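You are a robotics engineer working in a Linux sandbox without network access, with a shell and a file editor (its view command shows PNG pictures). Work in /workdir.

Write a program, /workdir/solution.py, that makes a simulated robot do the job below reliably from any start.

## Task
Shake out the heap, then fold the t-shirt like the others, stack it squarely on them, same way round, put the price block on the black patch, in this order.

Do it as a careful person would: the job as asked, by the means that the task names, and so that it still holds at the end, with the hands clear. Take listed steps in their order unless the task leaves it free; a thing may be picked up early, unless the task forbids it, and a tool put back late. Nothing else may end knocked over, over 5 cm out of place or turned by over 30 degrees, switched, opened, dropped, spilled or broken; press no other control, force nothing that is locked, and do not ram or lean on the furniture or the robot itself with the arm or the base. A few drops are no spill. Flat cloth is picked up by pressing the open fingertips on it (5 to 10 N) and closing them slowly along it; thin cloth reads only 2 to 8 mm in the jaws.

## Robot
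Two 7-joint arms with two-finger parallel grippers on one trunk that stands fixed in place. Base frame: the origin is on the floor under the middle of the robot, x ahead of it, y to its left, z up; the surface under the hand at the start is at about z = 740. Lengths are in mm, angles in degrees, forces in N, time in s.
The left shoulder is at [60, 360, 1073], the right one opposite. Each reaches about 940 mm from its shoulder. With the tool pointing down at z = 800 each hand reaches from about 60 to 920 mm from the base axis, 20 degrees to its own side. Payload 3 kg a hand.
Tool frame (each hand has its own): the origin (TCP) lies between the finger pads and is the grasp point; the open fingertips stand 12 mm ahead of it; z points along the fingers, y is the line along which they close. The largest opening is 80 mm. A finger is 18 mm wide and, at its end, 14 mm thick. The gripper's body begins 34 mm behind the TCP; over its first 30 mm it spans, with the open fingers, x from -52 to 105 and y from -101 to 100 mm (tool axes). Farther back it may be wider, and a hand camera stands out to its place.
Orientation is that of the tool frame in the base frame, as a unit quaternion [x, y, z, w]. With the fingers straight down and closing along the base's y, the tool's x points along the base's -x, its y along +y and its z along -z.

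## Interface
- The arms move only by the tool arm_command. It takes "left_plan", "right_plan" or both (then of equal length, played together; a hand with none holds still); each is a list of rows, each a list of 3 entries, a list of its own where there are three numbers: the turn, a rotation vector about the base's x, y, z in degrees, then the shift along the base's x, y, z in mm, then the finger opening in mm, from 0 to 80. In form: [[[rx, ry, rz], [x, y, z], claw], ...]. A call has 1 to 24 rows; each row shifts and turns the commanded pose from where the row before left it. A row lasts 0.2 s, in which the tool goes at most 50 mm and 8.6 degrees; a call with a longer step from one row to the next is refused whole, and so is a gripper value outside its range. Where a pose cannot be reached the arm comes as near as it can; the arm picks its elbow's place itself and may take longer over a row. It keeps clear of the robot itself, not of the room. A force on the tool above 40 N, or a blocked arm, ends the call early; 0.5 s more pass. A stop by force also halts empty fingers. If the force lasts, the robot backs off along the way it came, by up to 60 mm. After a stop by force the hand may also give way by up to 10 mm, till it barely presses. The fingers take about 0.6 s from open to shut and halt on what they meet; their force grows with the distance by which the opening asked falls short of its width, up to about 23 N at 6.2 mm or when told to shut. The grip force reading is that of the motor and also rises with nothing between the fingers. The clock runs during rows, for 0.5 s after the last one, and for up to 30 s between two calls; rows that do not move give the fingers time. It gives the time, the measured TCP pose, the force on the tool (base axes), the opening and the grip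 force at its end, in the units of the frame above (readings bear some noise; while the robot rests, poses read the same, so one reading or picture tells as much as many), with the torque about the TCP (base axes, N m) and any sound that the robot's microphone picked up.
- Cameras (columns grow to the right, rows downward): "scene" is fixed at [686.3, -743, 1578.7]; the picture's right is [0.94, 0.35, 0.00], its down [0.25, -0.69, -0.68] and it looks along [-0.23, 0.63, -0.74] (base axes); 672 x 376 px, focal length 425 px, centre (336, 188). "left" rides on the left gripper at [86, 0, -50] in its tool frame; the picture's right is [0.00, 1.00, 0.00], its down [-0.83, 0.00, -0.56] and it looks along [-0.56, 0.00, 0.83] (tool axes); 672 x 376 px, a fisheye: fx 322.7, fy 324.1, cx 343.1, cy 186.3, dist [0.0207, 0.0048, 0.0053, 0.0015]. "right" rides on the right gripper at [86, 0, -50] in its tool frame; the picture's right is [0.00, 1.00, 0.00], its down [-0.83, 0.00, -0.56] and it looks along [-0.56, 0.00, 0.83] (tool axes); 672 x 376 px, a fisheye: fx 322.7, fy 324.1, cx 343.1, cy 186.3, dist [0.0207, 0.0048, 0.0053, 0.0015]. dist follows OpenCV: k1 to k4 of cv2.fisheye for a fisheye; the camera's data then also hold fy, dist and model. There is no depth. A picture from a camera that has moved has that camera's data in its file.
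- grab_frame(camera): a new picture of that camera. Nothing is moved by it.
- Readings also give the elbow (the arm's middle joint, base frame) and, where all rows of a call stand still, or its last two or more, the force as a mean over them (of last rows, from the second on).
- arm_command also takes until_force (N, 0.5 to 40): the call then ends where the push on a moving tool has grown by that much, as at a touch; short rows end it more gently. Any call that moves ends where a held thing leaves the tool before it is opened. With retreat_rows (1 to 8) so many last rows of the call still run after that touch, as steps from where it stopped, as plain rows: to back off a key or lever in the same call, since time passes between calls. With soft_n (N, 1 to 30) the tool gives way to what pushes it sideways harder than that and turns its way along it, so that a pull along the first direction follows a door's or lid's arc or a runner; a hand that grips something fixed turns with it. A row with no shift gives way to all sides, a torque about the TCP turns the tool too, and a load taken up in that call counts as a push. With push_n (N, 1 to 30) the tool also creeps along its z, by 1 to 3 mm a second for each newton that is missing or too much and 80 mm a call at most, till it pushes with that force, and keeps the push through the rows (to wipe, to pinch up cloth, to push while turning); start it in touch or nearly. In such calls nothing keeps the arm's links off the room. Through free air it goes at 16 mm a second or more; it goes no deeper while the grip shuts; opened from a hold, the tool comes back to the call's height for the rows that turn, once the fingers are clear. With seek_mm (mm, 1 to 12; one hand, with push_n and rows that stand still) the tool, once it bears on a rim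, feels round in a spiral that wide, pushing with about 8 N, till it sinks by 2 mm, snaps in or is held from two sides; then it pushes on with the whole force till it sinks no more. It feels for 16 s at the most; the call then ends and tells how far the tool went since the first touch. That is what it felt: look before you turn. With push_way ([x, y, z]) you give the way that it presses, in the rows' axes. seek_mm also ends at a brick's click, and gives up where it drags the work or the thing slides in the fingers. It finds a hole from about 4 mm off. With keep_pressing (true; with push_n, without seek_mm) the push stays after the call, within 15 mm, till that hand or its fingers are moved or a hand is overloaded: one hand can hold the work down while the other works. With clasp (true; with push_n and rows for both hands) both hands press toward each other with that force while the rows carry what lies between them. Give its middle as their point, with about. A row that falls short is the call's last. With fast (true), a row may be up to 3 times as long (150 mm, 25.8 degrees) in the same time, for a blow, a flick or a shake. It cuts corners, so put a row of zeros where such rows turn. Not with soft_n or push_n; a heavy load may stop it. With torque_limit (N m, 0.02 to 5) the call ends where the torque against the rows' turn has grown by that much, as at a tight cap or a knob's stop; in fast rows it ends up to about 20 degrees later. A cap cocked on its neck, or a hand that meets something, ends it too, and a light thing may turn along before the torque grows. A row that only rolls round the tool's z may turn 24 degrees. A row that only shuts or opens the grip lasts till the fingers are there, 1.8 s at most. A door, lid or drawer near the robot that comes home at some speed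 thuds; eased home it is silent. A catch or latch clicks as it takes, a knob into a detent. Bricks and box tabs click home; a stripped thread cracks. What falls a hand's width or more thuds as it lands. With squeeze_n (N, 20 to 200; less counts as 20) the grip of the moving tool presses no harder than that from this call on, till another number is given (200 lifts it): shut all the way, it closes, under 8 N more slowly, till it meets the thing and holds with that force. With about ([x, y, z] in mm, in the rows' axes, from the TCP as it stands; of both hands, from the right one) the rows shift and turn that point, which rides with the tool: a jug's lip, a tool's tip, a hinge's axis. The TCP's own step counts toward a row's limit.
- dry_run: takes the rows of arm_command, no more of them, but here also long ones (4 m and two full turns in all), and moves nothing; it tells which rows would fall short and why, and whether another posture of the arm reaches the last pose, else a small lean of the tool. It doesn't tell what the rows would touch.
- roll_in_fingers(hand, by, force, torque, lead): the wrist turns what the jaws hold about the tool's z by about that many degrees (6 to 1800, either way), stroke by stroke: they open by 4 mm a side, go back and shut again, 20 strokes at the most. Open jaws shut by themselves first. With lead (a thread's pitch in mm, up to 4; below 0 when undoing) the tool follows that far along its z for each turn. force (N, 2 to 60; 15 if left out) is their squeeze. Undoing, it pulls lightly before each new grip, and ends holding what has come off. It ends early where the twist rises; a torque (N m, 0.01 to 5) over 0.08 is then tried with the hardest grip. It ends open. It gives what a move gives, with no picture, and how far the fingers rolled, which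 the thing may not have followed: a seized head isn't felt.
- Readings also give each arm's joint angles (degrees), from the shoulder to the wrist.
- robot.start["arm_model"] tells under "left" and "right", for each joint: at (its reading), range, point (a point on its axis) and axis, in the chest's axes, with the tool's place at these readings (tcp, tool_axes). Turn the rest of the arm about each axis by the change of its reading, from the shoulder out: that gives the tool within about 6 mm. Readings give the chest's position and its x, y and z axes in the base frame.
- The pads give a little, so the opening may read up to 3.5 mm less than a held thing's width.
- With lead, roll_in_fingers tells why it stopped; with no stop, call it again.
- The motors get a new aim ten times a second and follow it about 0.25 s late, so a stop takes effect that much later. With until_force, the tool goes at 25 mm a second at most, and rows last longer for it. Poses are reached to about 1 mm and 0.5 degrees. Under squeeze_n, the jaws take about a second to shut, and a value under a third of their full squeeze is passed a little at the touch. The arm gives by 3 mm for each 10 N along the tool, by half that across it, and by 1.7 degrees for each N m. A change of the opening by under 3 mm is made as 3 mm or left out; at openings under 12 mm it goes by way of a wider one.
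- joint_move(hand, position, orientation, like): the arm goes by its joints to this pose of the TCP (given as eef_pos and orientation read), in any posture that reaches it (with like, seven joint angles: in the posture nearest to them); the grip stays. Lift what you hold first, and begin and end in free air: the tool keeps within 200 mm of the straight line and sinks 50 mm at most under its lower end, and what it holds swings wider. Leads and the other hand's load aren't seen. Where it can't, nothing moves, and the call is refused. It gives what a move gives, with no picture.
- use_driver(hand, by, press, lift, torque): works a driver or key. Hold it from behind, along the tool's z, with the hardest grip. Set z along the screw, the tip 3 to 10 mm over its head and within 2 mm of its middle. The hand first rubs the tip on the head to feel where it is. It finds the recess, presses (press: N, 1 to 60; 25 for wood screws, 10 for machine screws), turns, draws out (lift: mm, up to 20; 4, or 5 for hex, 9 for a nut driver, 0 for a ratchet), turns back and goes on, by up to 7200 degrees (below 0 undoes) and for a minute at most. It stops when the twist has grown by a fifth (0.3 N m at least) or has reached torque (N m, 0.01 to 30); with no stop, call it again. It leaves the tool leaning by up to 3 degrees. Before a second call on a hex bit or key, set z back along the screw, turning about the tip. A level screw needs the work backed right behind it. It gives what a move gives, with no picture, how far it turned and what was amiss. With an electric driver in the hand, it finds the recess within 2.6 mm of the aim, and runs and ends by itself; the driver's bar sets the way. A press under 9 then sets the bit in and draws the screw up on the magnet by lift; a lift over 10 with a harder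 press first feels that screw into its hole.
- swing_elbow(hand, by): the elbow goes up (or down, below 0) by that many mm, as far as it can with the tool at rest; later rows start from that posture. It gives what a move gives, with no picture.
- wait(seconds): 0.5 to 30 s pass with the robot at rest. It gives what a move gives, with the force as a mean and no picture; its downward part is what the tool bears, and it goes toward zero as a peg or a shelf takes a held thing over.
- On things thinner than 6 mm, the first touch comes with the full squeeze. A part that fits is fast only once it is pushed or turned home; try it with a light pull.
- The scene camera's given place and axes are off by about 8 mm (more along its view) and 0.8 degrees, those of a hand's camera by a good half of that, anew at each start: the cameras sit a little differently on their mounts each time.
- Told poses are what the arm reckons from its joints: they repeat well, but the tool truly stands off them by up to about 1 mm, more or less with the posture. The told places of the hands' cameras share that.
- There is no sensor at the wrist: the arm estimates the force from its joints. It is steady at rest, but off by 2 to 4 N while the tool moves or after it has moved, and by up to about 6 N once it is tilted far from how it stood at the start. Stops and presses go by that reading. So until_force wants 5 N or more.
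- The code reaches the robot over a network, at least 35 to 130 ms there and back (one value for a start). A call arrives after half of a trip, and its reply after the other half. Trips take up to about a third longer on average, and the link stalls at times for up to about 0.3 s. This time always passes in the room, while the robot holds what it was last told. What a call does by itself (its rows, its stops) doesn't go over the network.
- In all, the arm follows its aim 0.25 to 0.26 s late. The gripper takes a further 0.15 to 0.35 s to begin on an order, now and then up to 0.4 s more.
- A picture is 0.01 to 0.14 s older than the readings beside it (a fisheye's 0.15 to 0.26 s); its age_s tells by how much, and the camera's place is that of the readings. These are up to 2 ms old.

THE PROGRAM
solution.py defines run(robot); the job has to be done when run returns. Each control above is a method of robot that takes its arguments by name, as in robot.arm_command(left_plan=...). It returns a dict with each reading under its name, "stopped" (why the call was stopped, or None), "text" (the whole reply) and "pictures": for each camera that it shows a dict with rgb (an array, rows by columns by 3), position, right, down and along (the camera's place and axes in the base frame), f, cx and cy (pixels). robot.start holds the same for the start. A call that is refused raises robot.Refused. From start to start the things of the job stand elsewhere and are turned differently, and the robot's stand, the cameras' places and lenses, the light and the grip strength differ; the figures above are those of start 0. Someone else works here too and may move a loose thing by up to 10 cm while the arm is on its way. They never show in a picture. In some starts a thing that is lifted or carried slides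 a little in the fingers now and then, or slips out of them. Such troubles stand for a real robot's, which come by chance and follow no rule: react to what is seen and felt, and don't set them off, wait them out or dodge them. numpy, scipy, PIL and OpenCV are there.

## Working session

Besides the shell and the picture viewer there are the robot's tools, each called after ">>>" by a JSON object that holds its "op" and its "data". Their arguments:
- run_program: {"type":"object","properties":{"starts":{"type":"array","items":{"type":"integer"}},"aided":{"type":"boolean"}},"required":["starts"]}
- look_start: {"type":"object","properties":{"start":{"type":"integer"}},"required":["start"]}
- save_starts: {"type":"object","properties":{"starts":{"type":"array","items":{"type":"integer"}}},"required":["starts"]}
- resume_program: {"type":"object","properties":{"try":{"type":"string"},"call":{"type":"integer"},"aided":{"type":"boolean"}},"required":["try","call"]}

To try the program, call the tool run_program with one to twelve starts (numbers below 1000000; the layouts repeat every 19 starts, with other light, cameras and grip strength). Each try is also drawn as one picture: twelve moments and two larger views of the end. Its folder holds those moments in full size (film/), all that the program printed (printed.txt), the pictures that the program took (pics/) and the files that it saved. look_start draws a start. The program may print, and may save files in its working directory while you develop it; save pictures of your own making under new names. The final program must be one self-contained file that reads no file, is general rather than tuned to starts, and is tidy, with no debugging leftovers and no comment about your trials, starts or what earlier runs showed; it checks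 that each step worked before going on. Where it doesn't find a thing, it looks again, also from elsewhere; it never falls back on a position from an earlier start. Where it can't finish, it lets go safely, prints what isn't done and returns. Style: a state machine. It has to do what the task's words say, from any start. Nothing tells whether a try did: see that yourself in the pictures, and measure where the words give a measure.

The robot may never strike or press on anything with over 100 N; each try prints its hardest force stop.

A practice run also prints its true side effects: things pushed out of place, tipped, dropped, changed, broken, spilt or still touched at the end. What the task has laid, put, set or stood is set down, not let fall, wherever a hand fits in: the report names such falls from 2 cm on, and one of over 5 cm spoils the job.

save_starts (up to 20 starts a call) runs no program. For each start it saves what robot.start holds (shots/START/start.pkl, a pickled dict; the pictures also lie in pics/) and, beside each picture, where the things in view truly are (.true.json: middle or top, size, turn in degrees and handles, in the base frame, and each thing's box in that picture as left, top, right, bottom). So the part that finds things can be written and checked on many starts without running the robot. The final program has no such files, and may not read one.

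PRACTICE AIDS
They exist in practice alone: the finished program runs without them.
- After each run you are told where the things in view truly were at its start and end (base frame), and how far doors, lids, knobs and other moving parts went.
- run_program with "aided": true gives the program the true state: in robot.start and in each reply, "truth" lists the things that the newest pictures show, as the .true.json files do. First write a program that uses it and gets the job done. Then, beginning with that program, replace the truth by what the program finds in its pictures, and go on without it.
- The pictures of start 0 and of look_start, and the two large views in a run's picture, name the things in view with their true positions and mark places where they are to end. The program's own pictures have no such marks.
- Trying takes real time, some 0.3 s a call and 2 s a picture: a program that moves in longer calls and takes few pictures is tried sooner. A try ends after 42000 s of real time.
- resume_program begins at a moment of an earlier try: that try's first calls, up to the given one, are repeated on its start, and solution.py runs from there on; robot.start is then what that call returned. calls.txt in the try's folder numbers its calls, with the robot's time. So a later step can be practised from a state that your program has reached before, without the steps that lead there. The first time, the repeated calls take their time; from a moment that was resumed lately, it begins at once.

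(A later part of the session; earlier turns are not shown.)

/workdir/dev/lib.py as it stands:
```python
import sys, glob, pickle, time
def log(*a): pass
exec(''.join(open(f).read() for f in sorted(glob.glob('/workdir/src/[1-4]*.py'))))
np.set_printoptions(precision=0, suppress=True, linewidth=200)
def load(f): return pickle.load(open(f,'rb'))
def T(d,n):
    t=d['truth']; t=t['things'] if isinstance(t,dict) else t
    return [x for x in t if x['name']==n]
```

```bash
cd /workdir && sed -n 1,330p src/50_job.py
```

```text
# ---------------------------------------------------------------- the job

STEPS = ('shake out the heap', 'fold the t-shirt', 'stack it on the pile', 'put the price block on the patch')
MOST_VISITS = 18
MOST_FOLDINGS = 4
# The path of a fold, as (share of the way, share of the height).
ARC = ((.12, .48), (.3, .84), (.5, 1), (.7, .85), (.88, .5), (1, 0))
# How far the shirt hangs from two corners, and how far ahead of its middle these are laid.
BY_THE_CUFFS, BY_THE_HEM = (300, -125), (370, 182)
SLEEVE_FOLD = 95
HEM_TARGET = (183, 50)
HEM_COMB = 18
LAY_END = 18
SPLAY = {LEFT: 12, RIGHT: 7}       # hands that work side by side lean away from each other


class Job:
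    """A state machine: each state looks, acts, and returns the state that comes next."""

    def __init__(self, robot):
        self.arms = Arms(robot)
        self.layout = None      # the table, the board's home and the block
        self.board = None       # where the board stands now
        self.work = None        # where the shirt is spread
        self.cloth = None       # the shirt as last seen
        self.shirt = None       # its middle, heading away from the collar
        self.grabs = {}         # for each hand, the corner that it takes next
        self.hanging = None     # how far the shirt hangs from these corners
        self.loose_corner = None
        self.misses = []        # corners that were reached for and not lifted
        self.pile = None
        self.bare_pile = None   # the pile as it looked without the shirt
        self.calibrated = False
        self.tucks = self.slides = 0
        self.done = 0           # how many of the STEPS are done
        self.given_up = False
        self.visits = Counter()
        self.after_trouble = {self.calibrate: self.check_spread, self.draw_out: self.check_spread, self.shake_out: self.check_spread,
                              self.fold_corners: self.check_spread, self.fold_sleeves: self.check_spread,
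                              self.fold_side: self.check_strip, self.fold_half: self.check_strip,
                              self.stack: self.find_packet}

    def run(self, state):
        while state:
            self.visits[state] += 1
            if self.visits[state] <= MOST_VISITS:
                state = self.attempt(state)
            elif self.layout and not self.given_up:
                self.given_up, state = True, self.return_board
            else:
                break
        self.attempt(self.park)
        if self.layout and not self.board_is_home(40):
            print('Not done: slide the board back to its place')
        print('\n'.join('Not done: ' + step for step in STEPS[self.done:]) or 'Done')

    def attempt(self, state):
        try:
            return state()
        except (Trouble, self.arms.robot.Refused) as trouble:
            print(f'{state.__name__}: {trouble}')
            self.let_go()
            return self.after_trouble.get(state, state)

    def let_go(self):
        """Bring down what the hands hold, open them and lift them clear."""
        arms = self.arms
        holding = [hand for hand in HANDS if arms.reading[hand + '_gripper_force'] > 8]

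        def carry_back():
            middle = np.mean([arms.position(hand) for hand in holding], axis=0)
            if middle[2] > 880:
                arms.shift(holding, at(self.work.origin, min(middle[2], 1050)) - middle)
                arms.to({hand: Pose(at(arms.position(hand), 850), lean=UPRIGHT) for hand in holding}).go()

        def set_down():
            arms.to({hand: Pose(at(arms.position(hand), 762)) for hand in holding}, 4).go(until_force=8)
        for step in ([carry_back, set_down] if holding else []) + [lambda: arms.grip(holding, 70).go(), lambda: arms.rise(HANDS, 880).go()]:
            arms.forget()
            with suppress(Trouble, arms.robot.Refused):
                step()
        arms.forget()

    # -------- looking

    def resting(self, hand):
        """A pose out of the way of the other hand."""
        angle = SIDE[hand] * np.clip(5 + SIDE[hand] * self.work.origin[1] / 9, 0, 35) if self.work else 0
        return Pose(at(SHOULDER[hand][:2] + way(angle) * 550, 940), angle, UPRIGHT, 80)

    def bring(self, hand, pose):
        """Gather the moves that take a hand to a pose in free air, and the other one out of its way."""
        return self.arms.rise(HANDS, 880).to({hand: pose, OTHER[hand]: self.resting(OTHER[hand])})

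    def look(self, target, height, hand=None, turn=0):
        hand = hand or nearer_hand(target)
        self.bring(hand, looking(hand, target, height, self.layout, turn)).go()
        self.arms.straighten()
        return self.arms.picture(hand)

    def cloth_in(self, picture, near, z=TABLE_Z + 4):
        """The shirt in a picture, as against the pile."""
        view, camera = TopView(picture, near, z), picture.position
        at_pile_height = camera[:2] + (view.xy - camera[:2]) * (camera[2] - PILE_Z + 12) / (camera[2] - z)
        return Cloth(view, self.board.moved(PILE_ON_BOARD).distance(FOLDED, at_pile_height) > 25)

    def see_cloth(self, height, z=TABLE_Z + 4, hand=None):
        """Look at the shirt; if it is missing or cut off, look again from elsewhere."""
        near, places = self.shirt.origin, [self.work.point(*offset) for offset in ((0, 0), (0, 250), (0, -250), (200, 0))]
        for attempt in range(5):
            try:
                self.cloth = self.cloth_in(self.look(near, min(height + 50 * attempt, 580), hand), near, z)
            except Trouble:
                near, hand = places[attempt % 4], None
                continue
            near = self.cloth.centre
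            if self.cloth.whole or attempt > 2:
                return self.cloth
        raise Trouble('the shirt is not to be seen')

    def search(self, find, near, height, what):
        """Look for a thing at a place, then round it; once found, look straight at it."""
        for offset in ((0, 0), (120, 0), (0, 150), (0, -100), (200, 250)):
            place = near + offset
            found = find(self.look(place, height + (100 if any(offset) else 0), RIGHT), place)
            if found and (any(offset) or norm(found.origin - place) > 60):
                found = find(self.look(found.origin, height, RIGHT), found.origin)
            if found:
                return found
        raise Trouble(f'the {what} is not to be seen')

    def see_board(self):
        self.board = self.search(find_board, self.board.point(40), 380, 'board')
        return self.board

    def see_block(self):
        self.layout.block = self.search(self.block_in, self.layout.block.origin, 280, 'price block')
        return self.layout.block

    def block_in(self, picture, near):
        return find_block_on_board(picture, self.board) or find_block(picture, near)

    def see_packet(self):
        """The length and width of the folded shirt, or None if it is not folded neatly."""
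        cloth = self.see_cloth(350, TABLE_Z + 16, RIGHT)
        self.shirt, length, width = bounding_frame(cloth.points, self.shirt.angle)
        slack = 0 if self.visits[self.fold_sleeves] < MOST_FOLDINGS else 25
        log('PACKET', self.shirt.origin, round(self.shirt.angle), round(length), round(width), 'fill', round(cloth.area / length / width, 2))
        if abs(length - 200) < 25 + slack and abs(width - 183) < 24 + slack and cloth.area > (length - 16 - slack) * (width - 16):
            return length, width
        return None

    def see_pile(self, z):
        centre = self.board.point(PILE_ON_BOARD)
        view = TopView(self.look(centre, 380, RIGHT), centre, z, 220)
        return Cloth(view, self.board.distance(BOARD, view.xy) < 45)

    # -------- handling cloth

    def pinch(self, goals, z=752):
        """Press open fingertips on the cloth and shut them. goals are poses with level positions."""
        arms, low = self.arms, {}
        for hand, goal in goals.items():
            lean = reaching(hand, at(goal.position, z), goal.lean)
            drop = abs(lean @ way(goal.yaw + 90)) * (goal.opening / 2 + 6) + abs(lean @ way(goal.yaw)) * 6
            low[hand] = Pose(at(goal.position, z + math.radians(drop)), goal.yaw, lean, goal.opening)
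        arms.to({hand: lifted(pose, 110) for hand, pose in low.items()}).go()
        if not self.cloth.still_shows(arms.picture(hand), goal.position):
            raise Trouble('the shirt has moved')
        for above, pace in ((55, 45), (18, 12), (0, 5)):
            arms.to({hand: lifted(pose, above) for hand, pose in low.items()}, pace)
        arms.grip(goals, 0).go()
        self.check_hold(goals)

    def check_hold(self, hands):
        if any(self.arms.width(hand) < .8 for hand in hands):
            raise Trouble('the cloth is not in the fingers')

    def corner_pose(self, hand, corner, near_yaw, inward=None):
        """The pose for pinching a corner of the cloth, with the jaws closing along inward."""
        point = corner + 10 * self.cloth.inward(corner)
        inward = self.cloth.inward(corner) if inward is None else inward
        return Pose(point, jaw_yaw(inward, near_yaw), 3 * inward, 36)

    def pinch_corner(self, hand, corner, inward=None):
        goal = self.corner_pose(hand, corner, bearing(hand, corner) - 20 * SIDE[hand], inward)
        self.bring(hand, goal._replace(position=at(goal.position, 900)))
        self.pinch({hand: goal})

    def pinch_far_edge(self, frame, z, opening, splay):
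        """Pinch the far edge of folded cloth near both its ends. Returns a frame between the hands, and half their distance."""
        ahead, left = frame.local(self.cloth.points).T
        end = left[ahead > ahead.max() - 50]
        middle, half = (end.max() + end.min()) / 2, max(np.ptp(end) / 2 - 14, 75)
        goals = {}
        for hand, side in SIDE.items():
            across = middle + side * half
            edge = ahead[np.abs(left - across) < 12].max(initial=ahead.max() - 40)
            goals[hand] = Pose(frame.point(edge - 12, across), frame.angle - 90 * side,
                               -4 * frame.ahead - splay[hand] * side * frame.left, opening)
        self.arms.rise(HANDS, 900).to({hand: goal._replace(position=at(goal.position + 70 * SIDE[hand] * frame.left, 930))
                                       for hand, goal in goals.items()})
        self.pinch(goals, z)
        return Frame((goals[LEFT].position + goals[RIGHT].position) / 2, frame.angle), half

    def turn_over(self, targets, z, rise, comb):
        """Carry pinched cloth in an arc to level targets, tilting the fingers with it, and let it go there."""
        arms = self.arms
        starts = {hand: arms.aim[hand] for hand in targets}
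        onward = {hand: unit(targets[hand] - starts[hand].position[:2]) for hand in targets}
        for share, height in ARC:
            arms.to({hand: Pose(start.position + share * (at(targets[hand], z) - start.position)
                                + (0, 0, height * rise * norm(targets[hand] - start.position[:2]) / 2),
                                lean=start.lean - onward[hand] * share * (18 + start.lean @ onward[hand]))
                     for hand, start in starts.items()}, 35)
        arms.go()
        self.check_hold(targets)
        self.release({hand: at(comb * direction, 0) for hand, direction in onward.items()})

    def release(self, strokes, opening=20):
        """Open the fingers and stroke the pinched edge flat with them."""
        self.arms.grip(strokes, opening)
        goals = {}
        for hand, stroke in strokes.items():
            onward, lean = unit(stroke[:2]), self.arms.aim[hand].lean
            goals[hand] = Pose(self.arms.position(hand) + stroke, lean=lean - onward * (lean @ onward))
        self.arms.to(goals, 14).shift(strokes, vec(0, 0, 70)).go()

    # -------- moving the board

    def board_is_home(self, within):
        board, home = self.board, self.layout.home
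        return norm(board.point(BOARD_MIDDLE) - home.point(BOARD_MIDDLE)) < within and abs(wrap(board.angle - home.angle)) < within / 2

    def slide_board(self, goal, left_is_free):
        """Push the board by an edge where the right hand can get behind it, or else drag it."""
        board, turn = self.board, wrap(goal.angle - self.board.angle)
        ahead, left = Frame(board.point(BOARD_MIDDLE), board.angle + turn / 2).local(goal.point(BOARD_MIDDLE))
        side, pushing = np.sign(left), None
        if ahead > 2 * abs(left):
            def pushing(frame, clear):
                return upright_on(frame, BOARD[0] - 11 - clear, 0, TABLE_Z + 17)
        elif abs(left) > abs(ahead) and pushable(board) and pushable(goal) and (left > 0 or left_is_free):
            place = BOARD_MIDDLE + np.clip((400 * turn - side * BOARD[2] * ahead) / left, -60, 60)    # turns it as wanted

            def pushing(frame, clear):
                return Pose(at(frame.point(place, -side * (BOARD[2] + 11 + clear)), TABLE_Z + 17),
                            frame.angle - 90 * side, 18 * side * frame.left, 80)
        poses = between(board, goal)
        path = pushing and [pushing(board, 20)] + [pushing(poses[i], 0) for i in range(len(poses.angle))] + [pushing(goal, 20)]
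        log('SLIDE', board.origin, round(board.angle), '->', goal.origin, round(goal.angle), 'push' if path else 'drag')
        self.slides += 1
        if path and all(gap(Frame(pose.position[:2], pose.yaw), OPEN_FINGERS, self.layout.block, BLOCK) > 12 for pose in path):
            self.push_board(path)
        else:
            self.drag_board(goal, 15 if ahead > abs(left) else 21, -8 * side)
        self.board = goal

    def push_board(self, path):
        arms = self.arms
        self.bring(RIGHT, lifted(path[0], 140))
        arms.to({RIGHT: lifted(path[0], 60)}).to({RIGHT: lifted(path[0], 18)}).to({RIGHT: path[0]}, 5).to({RIGHT: path[1]}, 7)
        for pose in path[2:]:
            arms.to({RIGHT: pose}, 15)
        arms.to({RIGHT: lifted(path[-1], 125)}).go()

    def drag_board(self, goal, force, aside):
        """Press both fingertips on the black patch and draw the board along."""
        arms = self.arms
        start, end = (upright_on(frame, PRESS_ON_BOARD, aside, BOARD_Z + 10)._replace(opening=66) for frame in (self.board, goal))
        self.bring(RIGHT, lifted(start, 135))
        arms.to({RIGHT: lifted(start, 55)}).to({RIGHT: lifted(start, 22)}).to({RIGHT: lifted(start, 7)}, 5).to({RIGHT: start}, 2).go()
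        arms.grip([RIGHT], 66).grip([RIGHT], 66).grip([RIGHT], 66).go(push_n=15)
        arms.to({RIGHT: lifted(end, arms.position(RIGHT)[2] - start.position[2])}, 22).go(push_n=force)
        arms.to({RIGHT: lifted(end, 35)}).shift([RIGHT], at(-15 * goal.ahead, 90)).go()

    # -------- states: finding things and spreading the shirt

    def survey(self):
        arms, pictures = self.arms, []
        shift = 30 * (self.visits[self.survey] - 1) % 120
        for x, lean in ((440 + shift, UPRIGHT), (400 + shift, vec(-25, 0))):
            arms.to({hand: Pose(vec(x, 250 * SIDE[hand], 1200 - shift), 0, lean, 80) for hand in HANDS}).go()
            pictures += [arms.picture(hand) for hand in HANDS]
        middle = vec(600, -150)
        boards, blocks = ([found for found in (find(picture, middle, 640) for picture in pictures[::-1]) if found]
                          for find in (find_board, find_block))
        self.board = boards[0] if boards else Frame(middle, 0)
        home = self.see_board()
        block = blocks[0] if blocks else self.search(find_block, home.point(0, 150), 300, 'price block')
        heaps = []
        for picture in pictures:
            with suppress(Trouble):
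                heaps.append(self.cloth_in(picture, picture.position[:2] + (250, 0), TABLE_Z + 30))
        if not heaps:
            raise Trouble('the heap is not to be seen')
        heap = max(heaps, key=lambda cloth: (cloth.whole, -norm(cloth.centre - cloth.view.picture.position[:2]))).centre
        edges = find_table(pictures, np.array([heap, home.origin, home.point(PILE_ON_BOARD), block.origin]))
        self.layout = Layout(edges, home, block)
        self.work = self.layout.work_frame()
        self.shirt = Frame(heap, self.work.angle)
        return self.check_spread

    def check_spread(self):
        """Go on once the shirt lies open, face down, with its hem away from the robot; else choose where to take it."""
        work, cloth = self.work, self.see_cloth(480 if self.cloth else 380)
        self.shirt, overlap = cloth.fit_shirt()
        self.done = 0
        hem, cuffs = cloth.hem(), cloth.cuffs()
        log('SPREAD', self.shirt.origin, round(self.shirt.angle), round(overlap, 3), hem and (hem[0].origin, round(hem[0].angle), round(hem[1])), 'cuffs', cuffs, 'print', cloth.print_area, 'margin', round(self.layout.folding_margin(self.shirt)))
        if hem and not self.calibrated and self.visits[self.calibrate] < 3:
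            return self.calibrate
        if hem and abs(wrap(hem[0].angle - work.angle, 180)) < 60:
            frame, width = hem
            if frame.ahead @ work.ahead > 0:
                if cloth.print_area > 700:
                    return self.turn_face_down(frame)
                if overlap > .88 and self.layout.folding_margin(self.shirt) > -25:
                    self.done = 1
                    return self.fold_corners
            if self.take_both([frame.point(0, side * width / 2) for side in (1, -1)], BY_THE_HEM):
                return self.shake_out
        elif cuffs and self.take_both(cuffs, BY_THE_CUFFS):
            return self.shake_out
        return self.take_one()

    def calibrate(self):
        """Look at the flat shirt from several sides, to find out how the hand cameras sit on their mounts."""
        pictures = {hand: [self.look(self.cloth.centre, height, hand, turn * SIDE[hand]) for height, turn in ((400, -60), (340, 55))]
```

```bash
cd /workdir && sed -n 330,620p src/50_job.py; cat dev/full.py dev/b.sh
```

```text
        pictures = {hand: [self.look(self.cloth.centre, height, hand, turn * SIDE[hand]) for height, turn in ((400, -60), (340, 55))]
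                    for hand in HANDS}
        self.arms.mount_errors, self.calibrated = mount_errors(self.cloth, pictures), True
        return self.check_spread

    def take_both(self, corners, hanging):
        """Share two corners out between the hands, if both are in reach."""
        self.grabs, self.hanging = dict(zip(HANDS, sorted(corners, key=lambda corner: -corner @ self.work.left))), hanging
        return (all(330 < span(hand, corner) < 850 for hand, corner in self.grabs.items())
                and unit(self.grabs[LEFT] - self.grabs[RIGHT]) @ self.work.left > .45 and self.fresh_grabs())

    def take_one(self):
        """Choose a corner that sticks out, best that of a cuff."""
        cloth = self.cloth
        cuffs = cloth.cuff_corners()

        def merit(corner):
            point, bluntness = corner
            is_cuff = any(norm(point - cuff) < 5 for cuff in cuffs)
            reach = span(nearer_hand(point), point)
            return (norm(point - cloth.centre) - 200 * bluntness + 50 * is_cuff - 3 * max(0, reach - 800, 330 - reach)
                    - 3 * max(0, 15 - self.layout.on_table(point)))
        for point, _ in sorted(cloth.corners(.5), key=merit, reverse=True):
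            self.grabs = {LEFT if 330 < span(LEFT, point) < 830 else RIGHT: point}
            if self.fresh_grabs():
                return self.draw_out
        raise Trouble('the shirt shows no corner to take')

    def fresh_grabs(self):
        """Whether the chosen corners have not been missed too often."""
        return all(sum(norm(corner - missed) < 15 for missed in self.misses) < 2 for corner in self.grabs.values())

    def turn_face_down(self, hem):
        """The shirt lies face up: have one hand draw it out by the cuff on the other hand's side."""
        cuffs = {hand: self.cloth.tip(-SIDE[hand] * hem.left - .4 * hem.ahead) for hand in HANDS}
        hand = min(HANDS, key=lambda hand: span(hand, cuffs[hand]))
        self.grabs = {hand: cuffs[hand]}
        return self.draw_out if self.fresh_grabs() else self.take_one()

    def draw_out(self):
        """Draw the shirt out by one corner, take its far end with the other hand, and shake it."""
        arms, work, [(hand, corner)] = self.arms, self.work, self.grabs.items()
        other, side = OTHER[hand], SIDE[hand]
        self.misses.append(corner)
        self.pinch_corner(hand, corner)
        arms.to({hand: Pose(at(corner * .8 + work.point(20, -130 * side) * .2, 980), lean=UPRIGHT)})
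        free = self.layout.in_the_open(work.moved(20, -125 * side), 25)
        for point, z in ((free.point(0, 25 * side), 1080), (free.point(0, 25 * side), 1230), (free.point(0, -25 * side), 1190),
                         (work.point(20, -70 * side), 1080), (work.point(20, 210 * side), 830), (work.point(20, 270 * side), 790)):
            arms.to({hand: Pose(at(point, z), work.angle - 50 * side, UPRIGHT)})
        arms.to({other: looking(other, work.point(20, -130 * side), 350, self.layout)}).go()
        self.shirt = work
        self.check_hold([hand])
        self.cloth = self.cloth_in(arms.picture(other), work.origin)
        tip = self.cloth.tip(-work.left * side)
        if not 260 < norm(tip - arms.position(hand)[:2]) < 500:
            raise Trouble('the shirt is not drawn out')
        self.pinch({other: self.corner_pose(other, tip, work.angle + 45 * side)})
        return self.shake_and_lay(BY_THE_CUFFS)

    def shake_out(self):
        """Take the shirt by two corners and shake it."""
        work = self.work
        goals = {hand: self.corner_pose(hand, corner, work.angle - 30 * SIDE[hand]) for hand, corner in self.grabs.items()}
        self.misses += self.grabs.values()
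        self.arms.to({hand: goal._replace(position=at(goal.position + SIDE[hand] * 50 * work.left, 950)) for hand, goal in goals.items()})
        self.pinch(goals)
        return self.shake_and_lay(self.hanging)

    def shake_and_lay(self, hanging):
        """Stretch the cloth between the hands, shake it, and lay it by drawing it over the table."""
        arms, work, (length, end) = self.arms, self.work, hanging
        across = (arms.position(LEFT) - arms.position(RIGHT))[:2]
        turn, half, onward = wrap(work.angle + 90 - heading(across)), norm(across) / 2, np.sign(end)
        yaws = {hand: work.angle + side * np.clip(side * (arms.aim[hand].yaw + turn - work.angle), -90, 45) for hand, side in SIDE.items()}

        def both(frame, z):
            return {hand: Pose(at(frame.point(0, side * half), z), yaws[hand], UPRIGHT) for hand, side in SIDE.items()}
        top, free = TABLE_Z + length + 12, self.layout.in_the_open(work, half)
        self.shirt, self.misses = work, []
        arms.rise(HANDS, 900).to(both(free, 1060)).to(both(free, top + 50)).go()
        self.check_hold(HANDS)
        for _ in range(2):
            arms.to(both(free, top + 120), 140).grip(HANDS, 0).to(both(free, top + 40), 140).grip(HANDS, 0)
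        arms.go(fast=True)
        self.check_hold(HANDS)
        for back, z in ((length + 35, top + 10), (length - 15, top - 80), (70, 800), (0, 768)):
            arms.to(both(work.moved(end - onward * back), z))
        arms.go()
        self.release({hand: at(12 * onward * work.ahead, 7) for hand in HANDS}, 40)
        return self.check_spread

    # -------- states: folding

    def turn_in(self, corner):
        """Turn a corner of the hem over the back. Only its very edge is taken, or the cloth would pleat."""
        shirt, hand = self.shirt, nearer_hand(corner)
        side = np.sign(shirt.local(corner)[1])
        self.pinch_corner(hand, corner + 5 * side * shirt.left, -side * shirt.left)
        self.turn_over({hand: shirt.point(HEM_TARGET[0], side * HEM_TARGET[1])}, 764, .75, HEM_COMB)

    def fold_corners(self):
        for side in (1, -1):
            self.turn_in(self.cloth.tip(self.shirt.ahead + side * self.shirt.left))
        return self.fold_sleeves

    def fold_sleeves(self):
        """Turn each sleeve over the back, which takes the side of the shirt along."""
        for hand, side in SIDE.items():
            cloth = self.see_cloth(480)
            shirt = self.shirt = cloth.fit_collar(self.shirt)
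            log('STRIP', shirt.origin, round(shirt.angle, 1), 0)
            ahead, left = shirt.local(cloth.points).T
            index = np.argmax(np.where(ahead < 15, side * left - .3 * ahead, -1e3))
            self.pinch_corner(hand, cloth.points[index], -side * shirt.left)
            a, b = shirt.local(self.arms.position(hand)[:2])
            self.turn_over({hand: shirt.point(a - 5, 2 * SLEEVE_FOLD * side - b)}, 767, .9, 28)
        self.tucks = 0
        return self.check_strip

    def check_strip(self):
        """With the sleeves in, see whether a corner of the hem still sticks out."""
        cloth = self.see_cloth(450, TABLE_Z + 7)
        self.shirt, width = cloth.fit_strip(self.shirt)
        ahead, left = self.shirt.local(cloth.points).T
        log('STRIP', self.shirt.origin, round(self.shirt.angle, 1), round(width), [(a, *[int(x) for x in cloth.sides(self.shirt, a)]) for a in range(-150, 200, 45)], round(ahead.max()))
        collar_aside = abs(self.shirt.local(cloth.fit_collar(self.shirt).origin)[1])
        hem_width = np.ptp(cloth.sides(self.shirt, ahead.max() - 30))
        log('COLLAR', self.shirt.local(cloth.fit_collar(self.shirt).origin), 'hem', round(hem_width))
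        if not (158 < width < 204 and 140 < ahead.max() < 225 and np.abs(left[ahead < 0]).max() < 112
                and collar_aside < 16 and hem_width > 145 and self.tucks < 4):
            return self.check_spread
        for side in (1, -1):
            index = np.argmax(np.where(ahead > 45, side * left + .2 * ahead, -1e3))
            if side * left[index] > 104:
                self.loose_corner = cloth.points[index]
                return self.fold_side
        return self.fold_half

    def fold_side(self):
        self.tucks += 1
        self.turn_in(self.loose_corner)
        return self.check_strip

    def fold_half(self):
        """Bring the hem up to the collar."""
        shirt = self.shirt
        self.tucks += 1
        _, half = self.pinch_far_edge(shirt, 753, 36, SPLAY)
        self.turn_over({hand: shirt.point(-149, side * half) for hand, side in SIDE.items()}, 772, .85, 28)
        self.shirt = shirt.moved(-95)
        return self.check_packet

    def check_packet(self):
        if not self.see_packet():
            return self.check_spread if self.board_is_home(30) else self.take_off
        self.done, self.slides = 2, 0
        if not self.visits[self.fetch_board]:
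            self.layout.home = self.see_board()
        self.see_block()
        return self.fetch_board

    # -------- states: stacking

    def fetch_board(self):
        """Slide the board, stop by stop, to where both hands reach the pile."""
        self.see_board()
        margin = self.layout.stacking_margin(self.board, self.shirt)
        log('BOARD', self.board.origin, round(self.board.angle, 1), round(margin), round(gap(self.board, BOARD, self.shirt, FOLDED)), round(gap(self.board, BOARD, self.layout.block, BLOCK)))
        if margin > 3 - 3 * self.slides:
            return self.stack
        self.slide_board(self.layout.toward_stand(self.board, self.shirt), False)
        return self.fetch_board

    def stack(self):
        """Lift the folded shirt by its fold with both hands, and draw it onto the pile from beyond."""
        arms = self.arms
        self.bare_pile = self.see_pile(PILE_Z - 12)
        pile = self.pile = bounding_frame(self.bare_pile.points, self.board.angle)[0]
        log('PILE', self.pile.origin, round(self.pile.angle, 1))
        size = self.see_packet()
        if not size:
            return self.take_off
        fold, half = self.pinch_far_edge(self.shirt, 755, 40, {**SPLAY, RIGHT: 0})      # the pile is on the right

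        def both(frame, ahead, z, tilt=0):
            tilt = np.clip((span(RIGHT, frame.point(ahead, -half)) - 370) / 10, 0, tilt)    # keeps the right wrist bent
            return {hand: Pose(at(frame.point(ahead, side * (half + 2)), z), frame.angle - 90 * side,
                               frame.ahead * tilt - SPLAY[hand] * side * frame.left)
                    for hand, side in SIDE.items()}
        for back, z in ((20, 830), (60, 895), (120, 945), (150, 1020)):
            arms.to(both(fold, -back, z), 30)
        beyond = 120 + min(0, *(910 - span(hand, pile.point(120, side * half)) for hand, side in SIDE.items()))
        arms.to(both(pile, 40, 1025, 15), 30).to(both(pile, beyond, 1015, 30), 20).go()
        self.check_hold(HANDS)
        arms.robot.grab_frame(camera='scene')
        for ahead, z in ((beyond, 965), (60, 918), (0, 872), (-55, 832), (LAY_END - size[0] / 2, 814)):
            arms.to(both(pile, ahead, z, 30), 20)
        arms.go()
        self.release({hand: at(-15 * pile.ahead, 8) for hand in HANDS})
        return self.check_stack

    def find_packet(self):
        """Stacking broke off: go on from where the shirt lies now."""
        if self.bare_pile and not self.see_pile(PILE_Z - 12).prints_alike(self.bare_pile):
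            return self.check_stack
        return self.check_packet

    def check_stack(self):
        """Go on if nothing overhangs the pile and the print lies where it does on the others."""
        cloth, pile = self.see_pile(PILE_Z + 12), self.pile
        overhang = (np.abs(pile.local(cloth.points)) - FOLDED[1:]).max()
        print_at = pile.local(cloth.view.xy[cloth.print].mean(0)) if cloth.print_area > 1200 else vec(999, 999)
        log('STACK', pile.local(cloth.points).min(0), pile.local(cloth.points).max(0), 'print', cloth.print_area, print_at)
        if overhang > 24 or abs(print_at[0] + 52) > 28 or abs(print_at[1]) > 25:
            return self.take_off
        self.done, self.slides = 3, 0
        return self.return_board

    def take_off(self):
        """Carry a badly laid shirt back to the work place, to begin again."""
        arms, work = self.arms, self.work
        point = self.see_board().point(PILE_ON_BOARD)
        with suppress(Trouble):
            between_them = (point + work.origin) / 2
            cloth = self.cloth_in(self.look(between_them, 520, RIGHT), between_them)
            point = cloth.view.xy[np.unravel_index(np.argmax(ndi.distance_transform_edt(cloth.mask)), cloth.mask.shape)]
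        self.done, self.slides, self.shirt = 0, 0, work
        self.bring(RIGHT, Pose(at(point, 890), bearing(RIGHT, point) + 90, UPRIGHT, 56)).go()
        arms.to({RIGHT: Pose(at(point, 752))}, 4).go(until_force=8)
        arms.grip([RIGHT], 36).grip([RIGHT], 18).grip([RIGHT], 0).go(push_n=8)
        arms.to({RIGHT: Pose(at(point, 1060))}).go()
        self.check_hold([RIGHT])
        arms.to({RIGHT: Pose(at(work.point(20), 1060))}).to({RIGHT: Pose(at(work.point(20), 830))}).grip([RIGHT], 60).go()
        return self.return_board

    def return_board(self):
        self.see_board()
        log('HOME', self.layout.home.local(self.board.point(BOARD_MIDDLE)) - (120, 0), round(self.board.angle - self.layout.home.angle, 1))
        if not self.board_is_home(min(20 + 2 * self.slides, 36)):
            self.slide_board(self.layout.route(self.board, self.layout.home, None)[0], True)
            return self.return_board
        return None if self.given_up else self.place_block if self.done == 3 else self.check_spread

    # -------- states: the price block

    def place_block(self):
        """Take the block by its ends and carry it low onto the patch."""
        arms, board, block = self.arms, self.board, self.see_block()
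        yaw, spot = jaw_yaw(block.ahead, board.angle), board.moved(-3)
        tilt = max(norm(reaching(RIGHT, at(point, 765), UPRIGHT)) for point in (block.origin, spot.origin))
        arms.to({RIGHT: Pose(at(block.origin, 890), yaw, -tilt * way(yaw), 80)}).go()
        foot = BOARD_Z if board.distance(BOARD, block.origin) < 0 else TABLE_Z
        if not price_shows(arms.picture(RIGHT), block.origin, foot + BLOCK_HEIGHT):
            raise Trouble('the price block has moved')
        arms.to({RIGHT: Pose(at(block.origin, foot + 70))}).to({RIGHT: Pose(at(block.origin, foot + 20))}, 9).grip([RIGHT], 40).go()
        self.check_block_held()
        arms.to({RIGHT: Pose(at(block.origin, BOARD_Z + 30))}, 12)
        arms.to({RIGHT: Pose(at(spot.origin, BOARD_Z + 30), board.angle, -tilt * board.ahead)}, 25).go()
        self.check_block_held()
        arms.shift([RIGHT], vec(0, 0, -14), 3).go(until_force=6)
        arms.grip([RIGHT], 72).shift([RIGHT], vec(0, 0, 90), 30).go()
        self.layout.block = spot.moved(turn=90)
        return self.check_block

    def check_block_held(self):
        if not 44 < self.arms.width(RIGHT) < 54:
            raise Trouble('the price block is not in the fingers')

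    def check_block(self):
        block = self.see_block()
        self.board = find_board(self.arms.picture(RIGHT), self.board.origin) or self.board
        log('BLOCK', self.board.local(block.origin), round(wrap(block.angle - self.board.angle, 180)))
        if max(self.board.distance(PATCH, corner) for corner in block.corners(BLOCK)) > 3:
            return self.place_block
        self.done = 4
        self.look(self.board.point(150), 300, RIGHT)
        return None

    def park(self):
        self.arms.rise(HANDS, 880).to({hand: self.resting(hand) for hand in HANDS}).go()


def run(robot):
    job = Job(robot)
    job.run(job.survey)

_KEYS = 'board work shirt pile'.split()
def _save(job, name):
    d = {k: getattr(job, k) for k in _KEYS}; d.update(home=job.layout.home, block=job.layout.block)
    d = {k: (v.origin, v.angle) if isinstance(v, Frame) else v for k, v in d.items()}
    d.update(edges=job.layout.edges, yaws={h: job.arms.aim[h].yaw for h in HANDS}, done=job.done, mount=job.arms.mount_errors, calibrated=job.calibrated)
    pickle.dump(d, open(name, 'wb'))
STOP = globals().get('STOP') or ''
def _wrap(name):
    f = getattr(Job, name)
    def g(self):
        log(f'== {name} (after call {self.arms.robot.k})')
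        if self.layout and name.startswith(('check', 'fetch', 'stack', 'return', 'place')): _save(self, f'job_{self.arms.robot.k:03d}_{name}.pkl')
        if name in STOP.split(): return None
        try: return f(self)
        except Trouble as t: log('TROUBLE', t); raise
    g.__name__ = name; setattr(Job, name, g)
for _n in 'survey check_spread calibrate draw_out shake_out fold_corners fold_sleeves check_strip fold_side press_sides fold_half check_packet fetch_board stack find_packet check_stack take_off tuck_in return_board place_block check_block'.split():
    if hasattr(Job, _n): _wrap(_n)
_go = Arms.go
def _checked_go(self, **kw):
    lay = Spy.job.layout
    if lay:
        worst = min([lay.headroom(wrist_of(aim[h].position, aim[h].lean)) for _, aim in self.steps for h in HANDS] or [0])
        if worst < -5: log('SHELF', round(worst))
    return _go(self, **kw)
Arms.go = _checked_go
def main(robot):
    job = Spy.job = Job(robot); R = globals().get('RESUME')
    if 'RESUMES' in globals():
        best = min(RESUMES, key=lambda r: math.dist(r[0], robot.start['right_eef_pos'])); R = best[1:3]; log('FROM', best[3])
    if 'variant' in globals(): variant(robot)
    if R:
        d = pickle.loads(bytes.fromhex(R[1])); F = lambda k: d[k] and Frame(*d[k])
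        job.board, job.work, job.shirt, job.pile = F('board'), F('work'), F('shirt'), F('pile'); job.layout = Layout(d['edges'], F('home'), F('block')); job.done = d.get('done', 0); job.arms.mount_errors = d.get('mount', job.arms.mount_errors); job.calibrated = d.get('calibrated', True)
        job.arms.aim = {h: Pose(yaw=d['yaws'][h], opening=max(30, min(80, robot.start[h + '_width']))) for h in HANDS}; job.arms.take(robot.start); job.cloth = True
    job.run(getattr(job, R[0] if R else 'survey'))
#!/bin/bash
cd /workdir
if [ "$1" = final ]; then cat src/*.py > solution.py; else cat src/*.py dev/hook.py "$@" > solution.py; fi
python3 -m py_compile solution.py
```

```bash
cd /workdir && ls runs | tail -14 && cat dev/ev.py dev/fl.py dev/st.py dev/steps.py && python3 dev/ev.py 045 && python3 dev/fl.py 045
```

```text
044_start91
044_start92
045_start100
045_start101
045_start102
045_start103
045_start104
045_start93
045_start94
045_start95
045_start96
045_start97
045_start98
045_start99
#!/usr/bin/env python3
"""ev.py RUN : truth of packet and stack in the pile's frame"""
exec(open('/workdir/dev/lib.py').read())
import re
for d in sorted(glob.glob(f'/workdir/runs/{sys.argv[1]}*')):
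    L=open(d+'/log.txt').read(); v=re.findall(r'VARIANT (.*)',L)
    for f in sorted(glob.glob(d+'/v_*check_stack.pkl')):
        D=load(f); t=T(D,'green t-shirt'); p=[x for x in T(D,'folded green t-shirt') if x['centre'][2]>772]
        if not p: p=[x for g in sorted(glob.glob(d+'/v_*_stack.pkl')) for x in T(load(g),'folded green t-shirt') if x['centre'][2]>772 and g<f][-1:]
        p=p[0]; t=t[0]; P=Frame(p['centre'][:2],p['yaw']+90); loc=lambda k: P.local(np.array(t[k],float)[...,:2]).astype(int).tolist()
        m=re.findall(r'PILE \[ *(-?\d+)\. +(-?\d+)\.\] (\S+)',L)
        print(d[-7:],f.split('/')[-1][2:4],*v,'seen pile',m and (P.local(vec(*m[-1][:2])).astype(int).tolist(),round(float(m[-1][2])-P.angle)),'corners',loc('corners'),'hem',loc('own_corners')[:2],'neck',loc('neck'),'top',int(t['top_z']),'mid',loc('centre'))
#!/usr/bin/env python3
"""fl.py RUN... : hem corners' distance from the middle: on the table, hanging (with splay), stacked; outline of the stack"""
exec(open('/workdir/dev/lib.py').read())
import re, json
for run in sys.argv[1:]:
  for d in sorted(glob.glob(f'/workdir/runs/{run}*'),key=lambda d:int(d.split('start')[1])):
    L=open(d+'/log.txt').read(); i=L.rfind('== stack')
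    if i<0 or '== check_stack' not in L[i:]: continue
    v=re.findall(r'VARIANT (.*)',L); L=L[i:]; C=lambda pat: np.array(json.loads(re.findall(pat+r' \S+ \S+ (\[\[.*\]\])',L)[0]),float)
    m=re.search(r'PILE \[ *(-?\d+)\. +(-?\d+)\.\] (\S+)',L); P=Frame(vec(m[1],m[2]),float(m[3]))
    m=re.search(r'PACKET \[ *(-?\d+)\. +(-?\d+)\.\] (\S+) (\d+) (\d+)',L); K=Frame(vec(m[1],m[2]),float(m[3]))
    w=re.findall(r'pinch \|l \S+ \S+ w(\S+) .*w(\S+) q',L)
    a=K.local(C(r'pic \S+_stack right')[:2,:2])[:,1]; c=C(r'pic \S+check_stack right'); s=re.search(r'STACK (\[.*?\]) (\[.*?\])',L)
    hang=C('stack scene') if 'stack scene' in L else np.zeros((5,3)); h=P.local(hang[:,:2])
    print(d[-12:].strip('/'),*v,f'{m[4]}x{m[5]}','w',w[1] if len(w)>1 else '','table',a,'hang',h[:2,1],'fwd',h[:2,0]-h[4,0],'end',P.local(c[:2,:2])[:,1],'z',c[:2,2],s and s[1]+s[2])
#!/usr/bin/env python3
"""st.py out RUN [starts] : the last check_stack picture of each start in the pile's frame, beside the hanging packet"""
exec(open('/workdir/dev/lib.py').read())
ims=[]
for d in sorted(glob.glob(f'/workdir/runs/{sys.argv[2]}*'),key=lambda d:int(d.split('start')[1])):
    if sys.argv[3:] and d.split('start')[1] not in sys.argv[3:]: continue
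    for f in sorted(glob.glob(d+'/v_*check_stack.pkl')):
        D=load(f); J=[j for j in sorted(glob.glob(d+'/job_*check_stack.pkl'))]; k=sorted(glob.glob(d+'/v_*check_stack.pkl')).index(f)
        F=Frame(*load(J[min(k,len(J)-1)])['pile']); P=Picture(D['pic'],D.get('mount',np.zeros(6))); g=(np.arange(320)[::-1]-160)*.9
        xy=F.points(np.dstack(np.meshgrid(g,g,indexing='ij'))); u,v=P.project(np.dstack([xy,np.full(xy.shape[:2],802)]))
        im=cv2.remap(np.ascontiguousarray(D['pic']['rgb'][...,::-1]),u,v,cv2.INTER_CUBIC); im=np.clip(im*(200/np.percentile(im,85))*1.25,0,255).astype('u1')
        for t in (-90,90): im[49:270:4,int(159-t/.9)]=(0,0,255)
        for t in (-99.5,99.5): im[int(159-t/.9),59:260:4]=(0,0,255)
        cv2.putText(im,d.split('start')[1],(2,12),0,.5,(255,0,0)); ims.append(im)
n=min(4,len(ims))
while len(ims)%n: ims.append(np.zeros_like(ims[0]))
cv2.imwrite(sys.argv[1],np.vstack([np.hstack(ims[i:i+n]) for i in range(0,len(ims),n)]))
#!/usr/bin/env python3
"""steps.py out RUN starts... : the folding steps in the frame of the spread shirt"""
exec(open('/workdir/dev/lib.py').read())
import re
rows=[]; N=int(sys.argv[2])
for s in sys.argv[4:]:
    d=f'/workdir/runs/{sys.argv[3]}_start{s}'; F=None; ims=[]; last=None; on=False
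    def add(tag):
        D=load(f'{d}/v_{tag}.pkl'); p=D['pic']; P=Picture(p,D.get('mount',np.zeros(6))); g=(np.arange(266)[::-1]-133)*1.7
        xy=F.points(np.dstack(np.meshgrid(g,g,indexing='ij'))); u,v=P.project(np.dstack([xy,np.full(xy.shape[:2],748)]))
        im=cv2.remap(np.ascontiguousarray(p['rgb'][...,::-1]),u,v,cv2.INTER_CUBIC); im=np.clip(im*(190/np.percentile(im,85))*1.25,0,255).astype('u1')
        for t in (-90,0,90): im[::4,int(132-t/1.7)]=(0,0,255)
        cv2.putText(im,f'{s} {tag}',(2,10),0,.38,(255,0,0)); ims.append(im)
    for l in open(d+'/log.txt'):
        m=re.match(r'#\d+ pic (\S+)',l)
        if m: last=m[1]
        m=re.match(r'SPREAD \[ *(-?\d+)\. +(-?\d+)\.\] (\S+)',l)
        if m and not on: F=Frame((float(m[1]),float(m[2])),float(m[3])); sp=last
        if l.startswith('== fold_') and not on: on=True; add(sp)
        if on and l.startswith(('STRIP','PACKET','SIDES')) and len(ims)<N:
            add(last)
            if l.startswith('PACKET'): break
    while len(ims)<N: ims.append(np.zeros_like(ims[0]))
    rows+=ims
while len(rows)%6: rows.append(np.zeros_like(rows[0]))
cv2.imwrite(sys.argv[1],np.vstack([np.hstack(rows[i:i+6]) for i in range(0,len(rows),6)]))
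tart100 40 seen pile ([1, 0], -1) corners [[-90, -84], [94, -80], [95, 89], [-86, 91]] hem [[82, 59], [53, -108]] neck [101, 3] top 822 mid [-3, -1]
tart101 41 seen pile ([-1, 0], 0) corners [[-97, 80], [-100, -79], [84, -90], [78, 90]] hem [[73, 78], [65, -101]] neck [89, -15] top 824 mid [-10, -2]
tart102 49 seen pile ([0, 0], -1) corners [[-101, -86], [91, -78], [92, 83], [-99, 89]] hem [[64, 90], [56, -69]] neck [96, -2] top 822 mid [-12, 5]
tart104 42 seen pile ([-2, -2], -1) corners [[-94, -94], [74, -107], [84, 101], [-88, 85]] hem [[86, 70], [71, -104]] neck [96, -12] top 821 mid [-4, -4]
start93 39 seen pile ([1, 0], 0) corners [[-94, -97], [87, -107], [103, 70], [-88, 90]] hem [[71, 102], [64, -86]] neck [106, -16] top 821 mid [-2, -3]
start94 43 seen pile ([-3, 0], 1) corners [[-92, -87], [80, -88], [75, 111], [-96, 79]] hem [[79, 104], [76, -68]] neck [93, 1] top 823 mid [-7, 1]
start95 36 seen pile ([-1, 0], 0) corners [[-98, 72], [-91, -87], [92, -86], [69, 97]] hem [[75, 77], [71, -67]] neck [94, -12] top 824 mid [-9, -4]
start96 50 seen pile ([-3, -1], 0) corners [[-92, -94], [64, -123], [81, 80], [-94, 80]] hem [[72, 72], [64, -123]] neck [91, -2] top 822 mid [-10, -7]
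start97 38 seen pile ([0, -1], 0) corners [[-91, 90], [-88, -92], [76, -108], [85, 91]] hem [[72, 83], [69, -110]] neck [98, 8] top 823 mid [-6, 1]
start99 40 seen pile ([2, 0], 1) corners [[-94, -91], [89, -84], [78, 92], [-87, 88]] hem [[81, 70], [71, -72]] neck [93, -8] top 824 mid [-8, -5]
045_start93 197x198 w ('5.4', '6.7') table [ 52. -48.] hang [ 86. -66.] fwd [-22. -19.] end [103. -86.] z [794. 799.] [-103. -104.][ 95. 101.]
045_start94 187x188 w ('6.2', '7.3') table [ 51. -48.] hang [ 91. -65.] fwd [-20. -22.] end [103. -70.] z [791. 800.] [-103.  -98.][92. 98.]
045_start95 192x174 w ('5.2', '5.8') table [ 27. -33.] hang [ 70. -54.] fwd [-31. -31.] end [ 78. -67.] z [798. 800.] [-101.  -98.][101.  98.]
045_start96 193x195 w ('5.9', '5.3') table [ 38. -51.] hang [ 70. -93.] fwd [-26. -32.] end [  73. -123.] z [805. 788.] [-103. -114.][92. 88.]
045_start97 191x191 w ('6.1', '5.9') table [ 47. -57.] hang [ 77. -85.] fwd [-33. -29.] end [  85. -109.] z [798. 793.] [-100. -109.][106. 104.]
045_start99 189x194 w ('7.3', '7.0') table [ 31. -39.] hang [ 62. -64.] fwd [-20. -14.] end [ 70. -73.] z [798. 799.] [-104. -102.][93. 92.]
045_start100 194x194 w ('6.2', '5.8') table [ 40. -45.] hang [ 54. -91.] fwd [-26. -33.] end [  61. -108.] z [800. 766.] [-101. -105.][97. 98.]
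045_start101 187x181 w ('5.9', '5.9') table [ 54. -30.] hang [ 70. -72.] fwd [-23.  -6.] end [  79. -101.] z [801. 795.] [-102. -105.][98. 99.]
045_start102 200x193 w ('6.8', '6.9') table [ 64. -49.] hang [ 73. -69.] fwd [-13. -19.] end [ 91. -69.] z [799. 799.] [-109.  -98.][101. 102.]
045_start104 186x191 w ('5.9', '6.6') table [ 27. -36.] hang [  67. -104.] fwd [ -7. -11.] end [  74. -101.] z [798. 754.] [ -98. -104.][99. 97.]
```

```bash
cd /workdir && python3 dev/st.py /tmp/a.png 045 && python3 dev/steps.py /tmp/b.png 6 045 93 95 96 104
```

```text
(no output)
```

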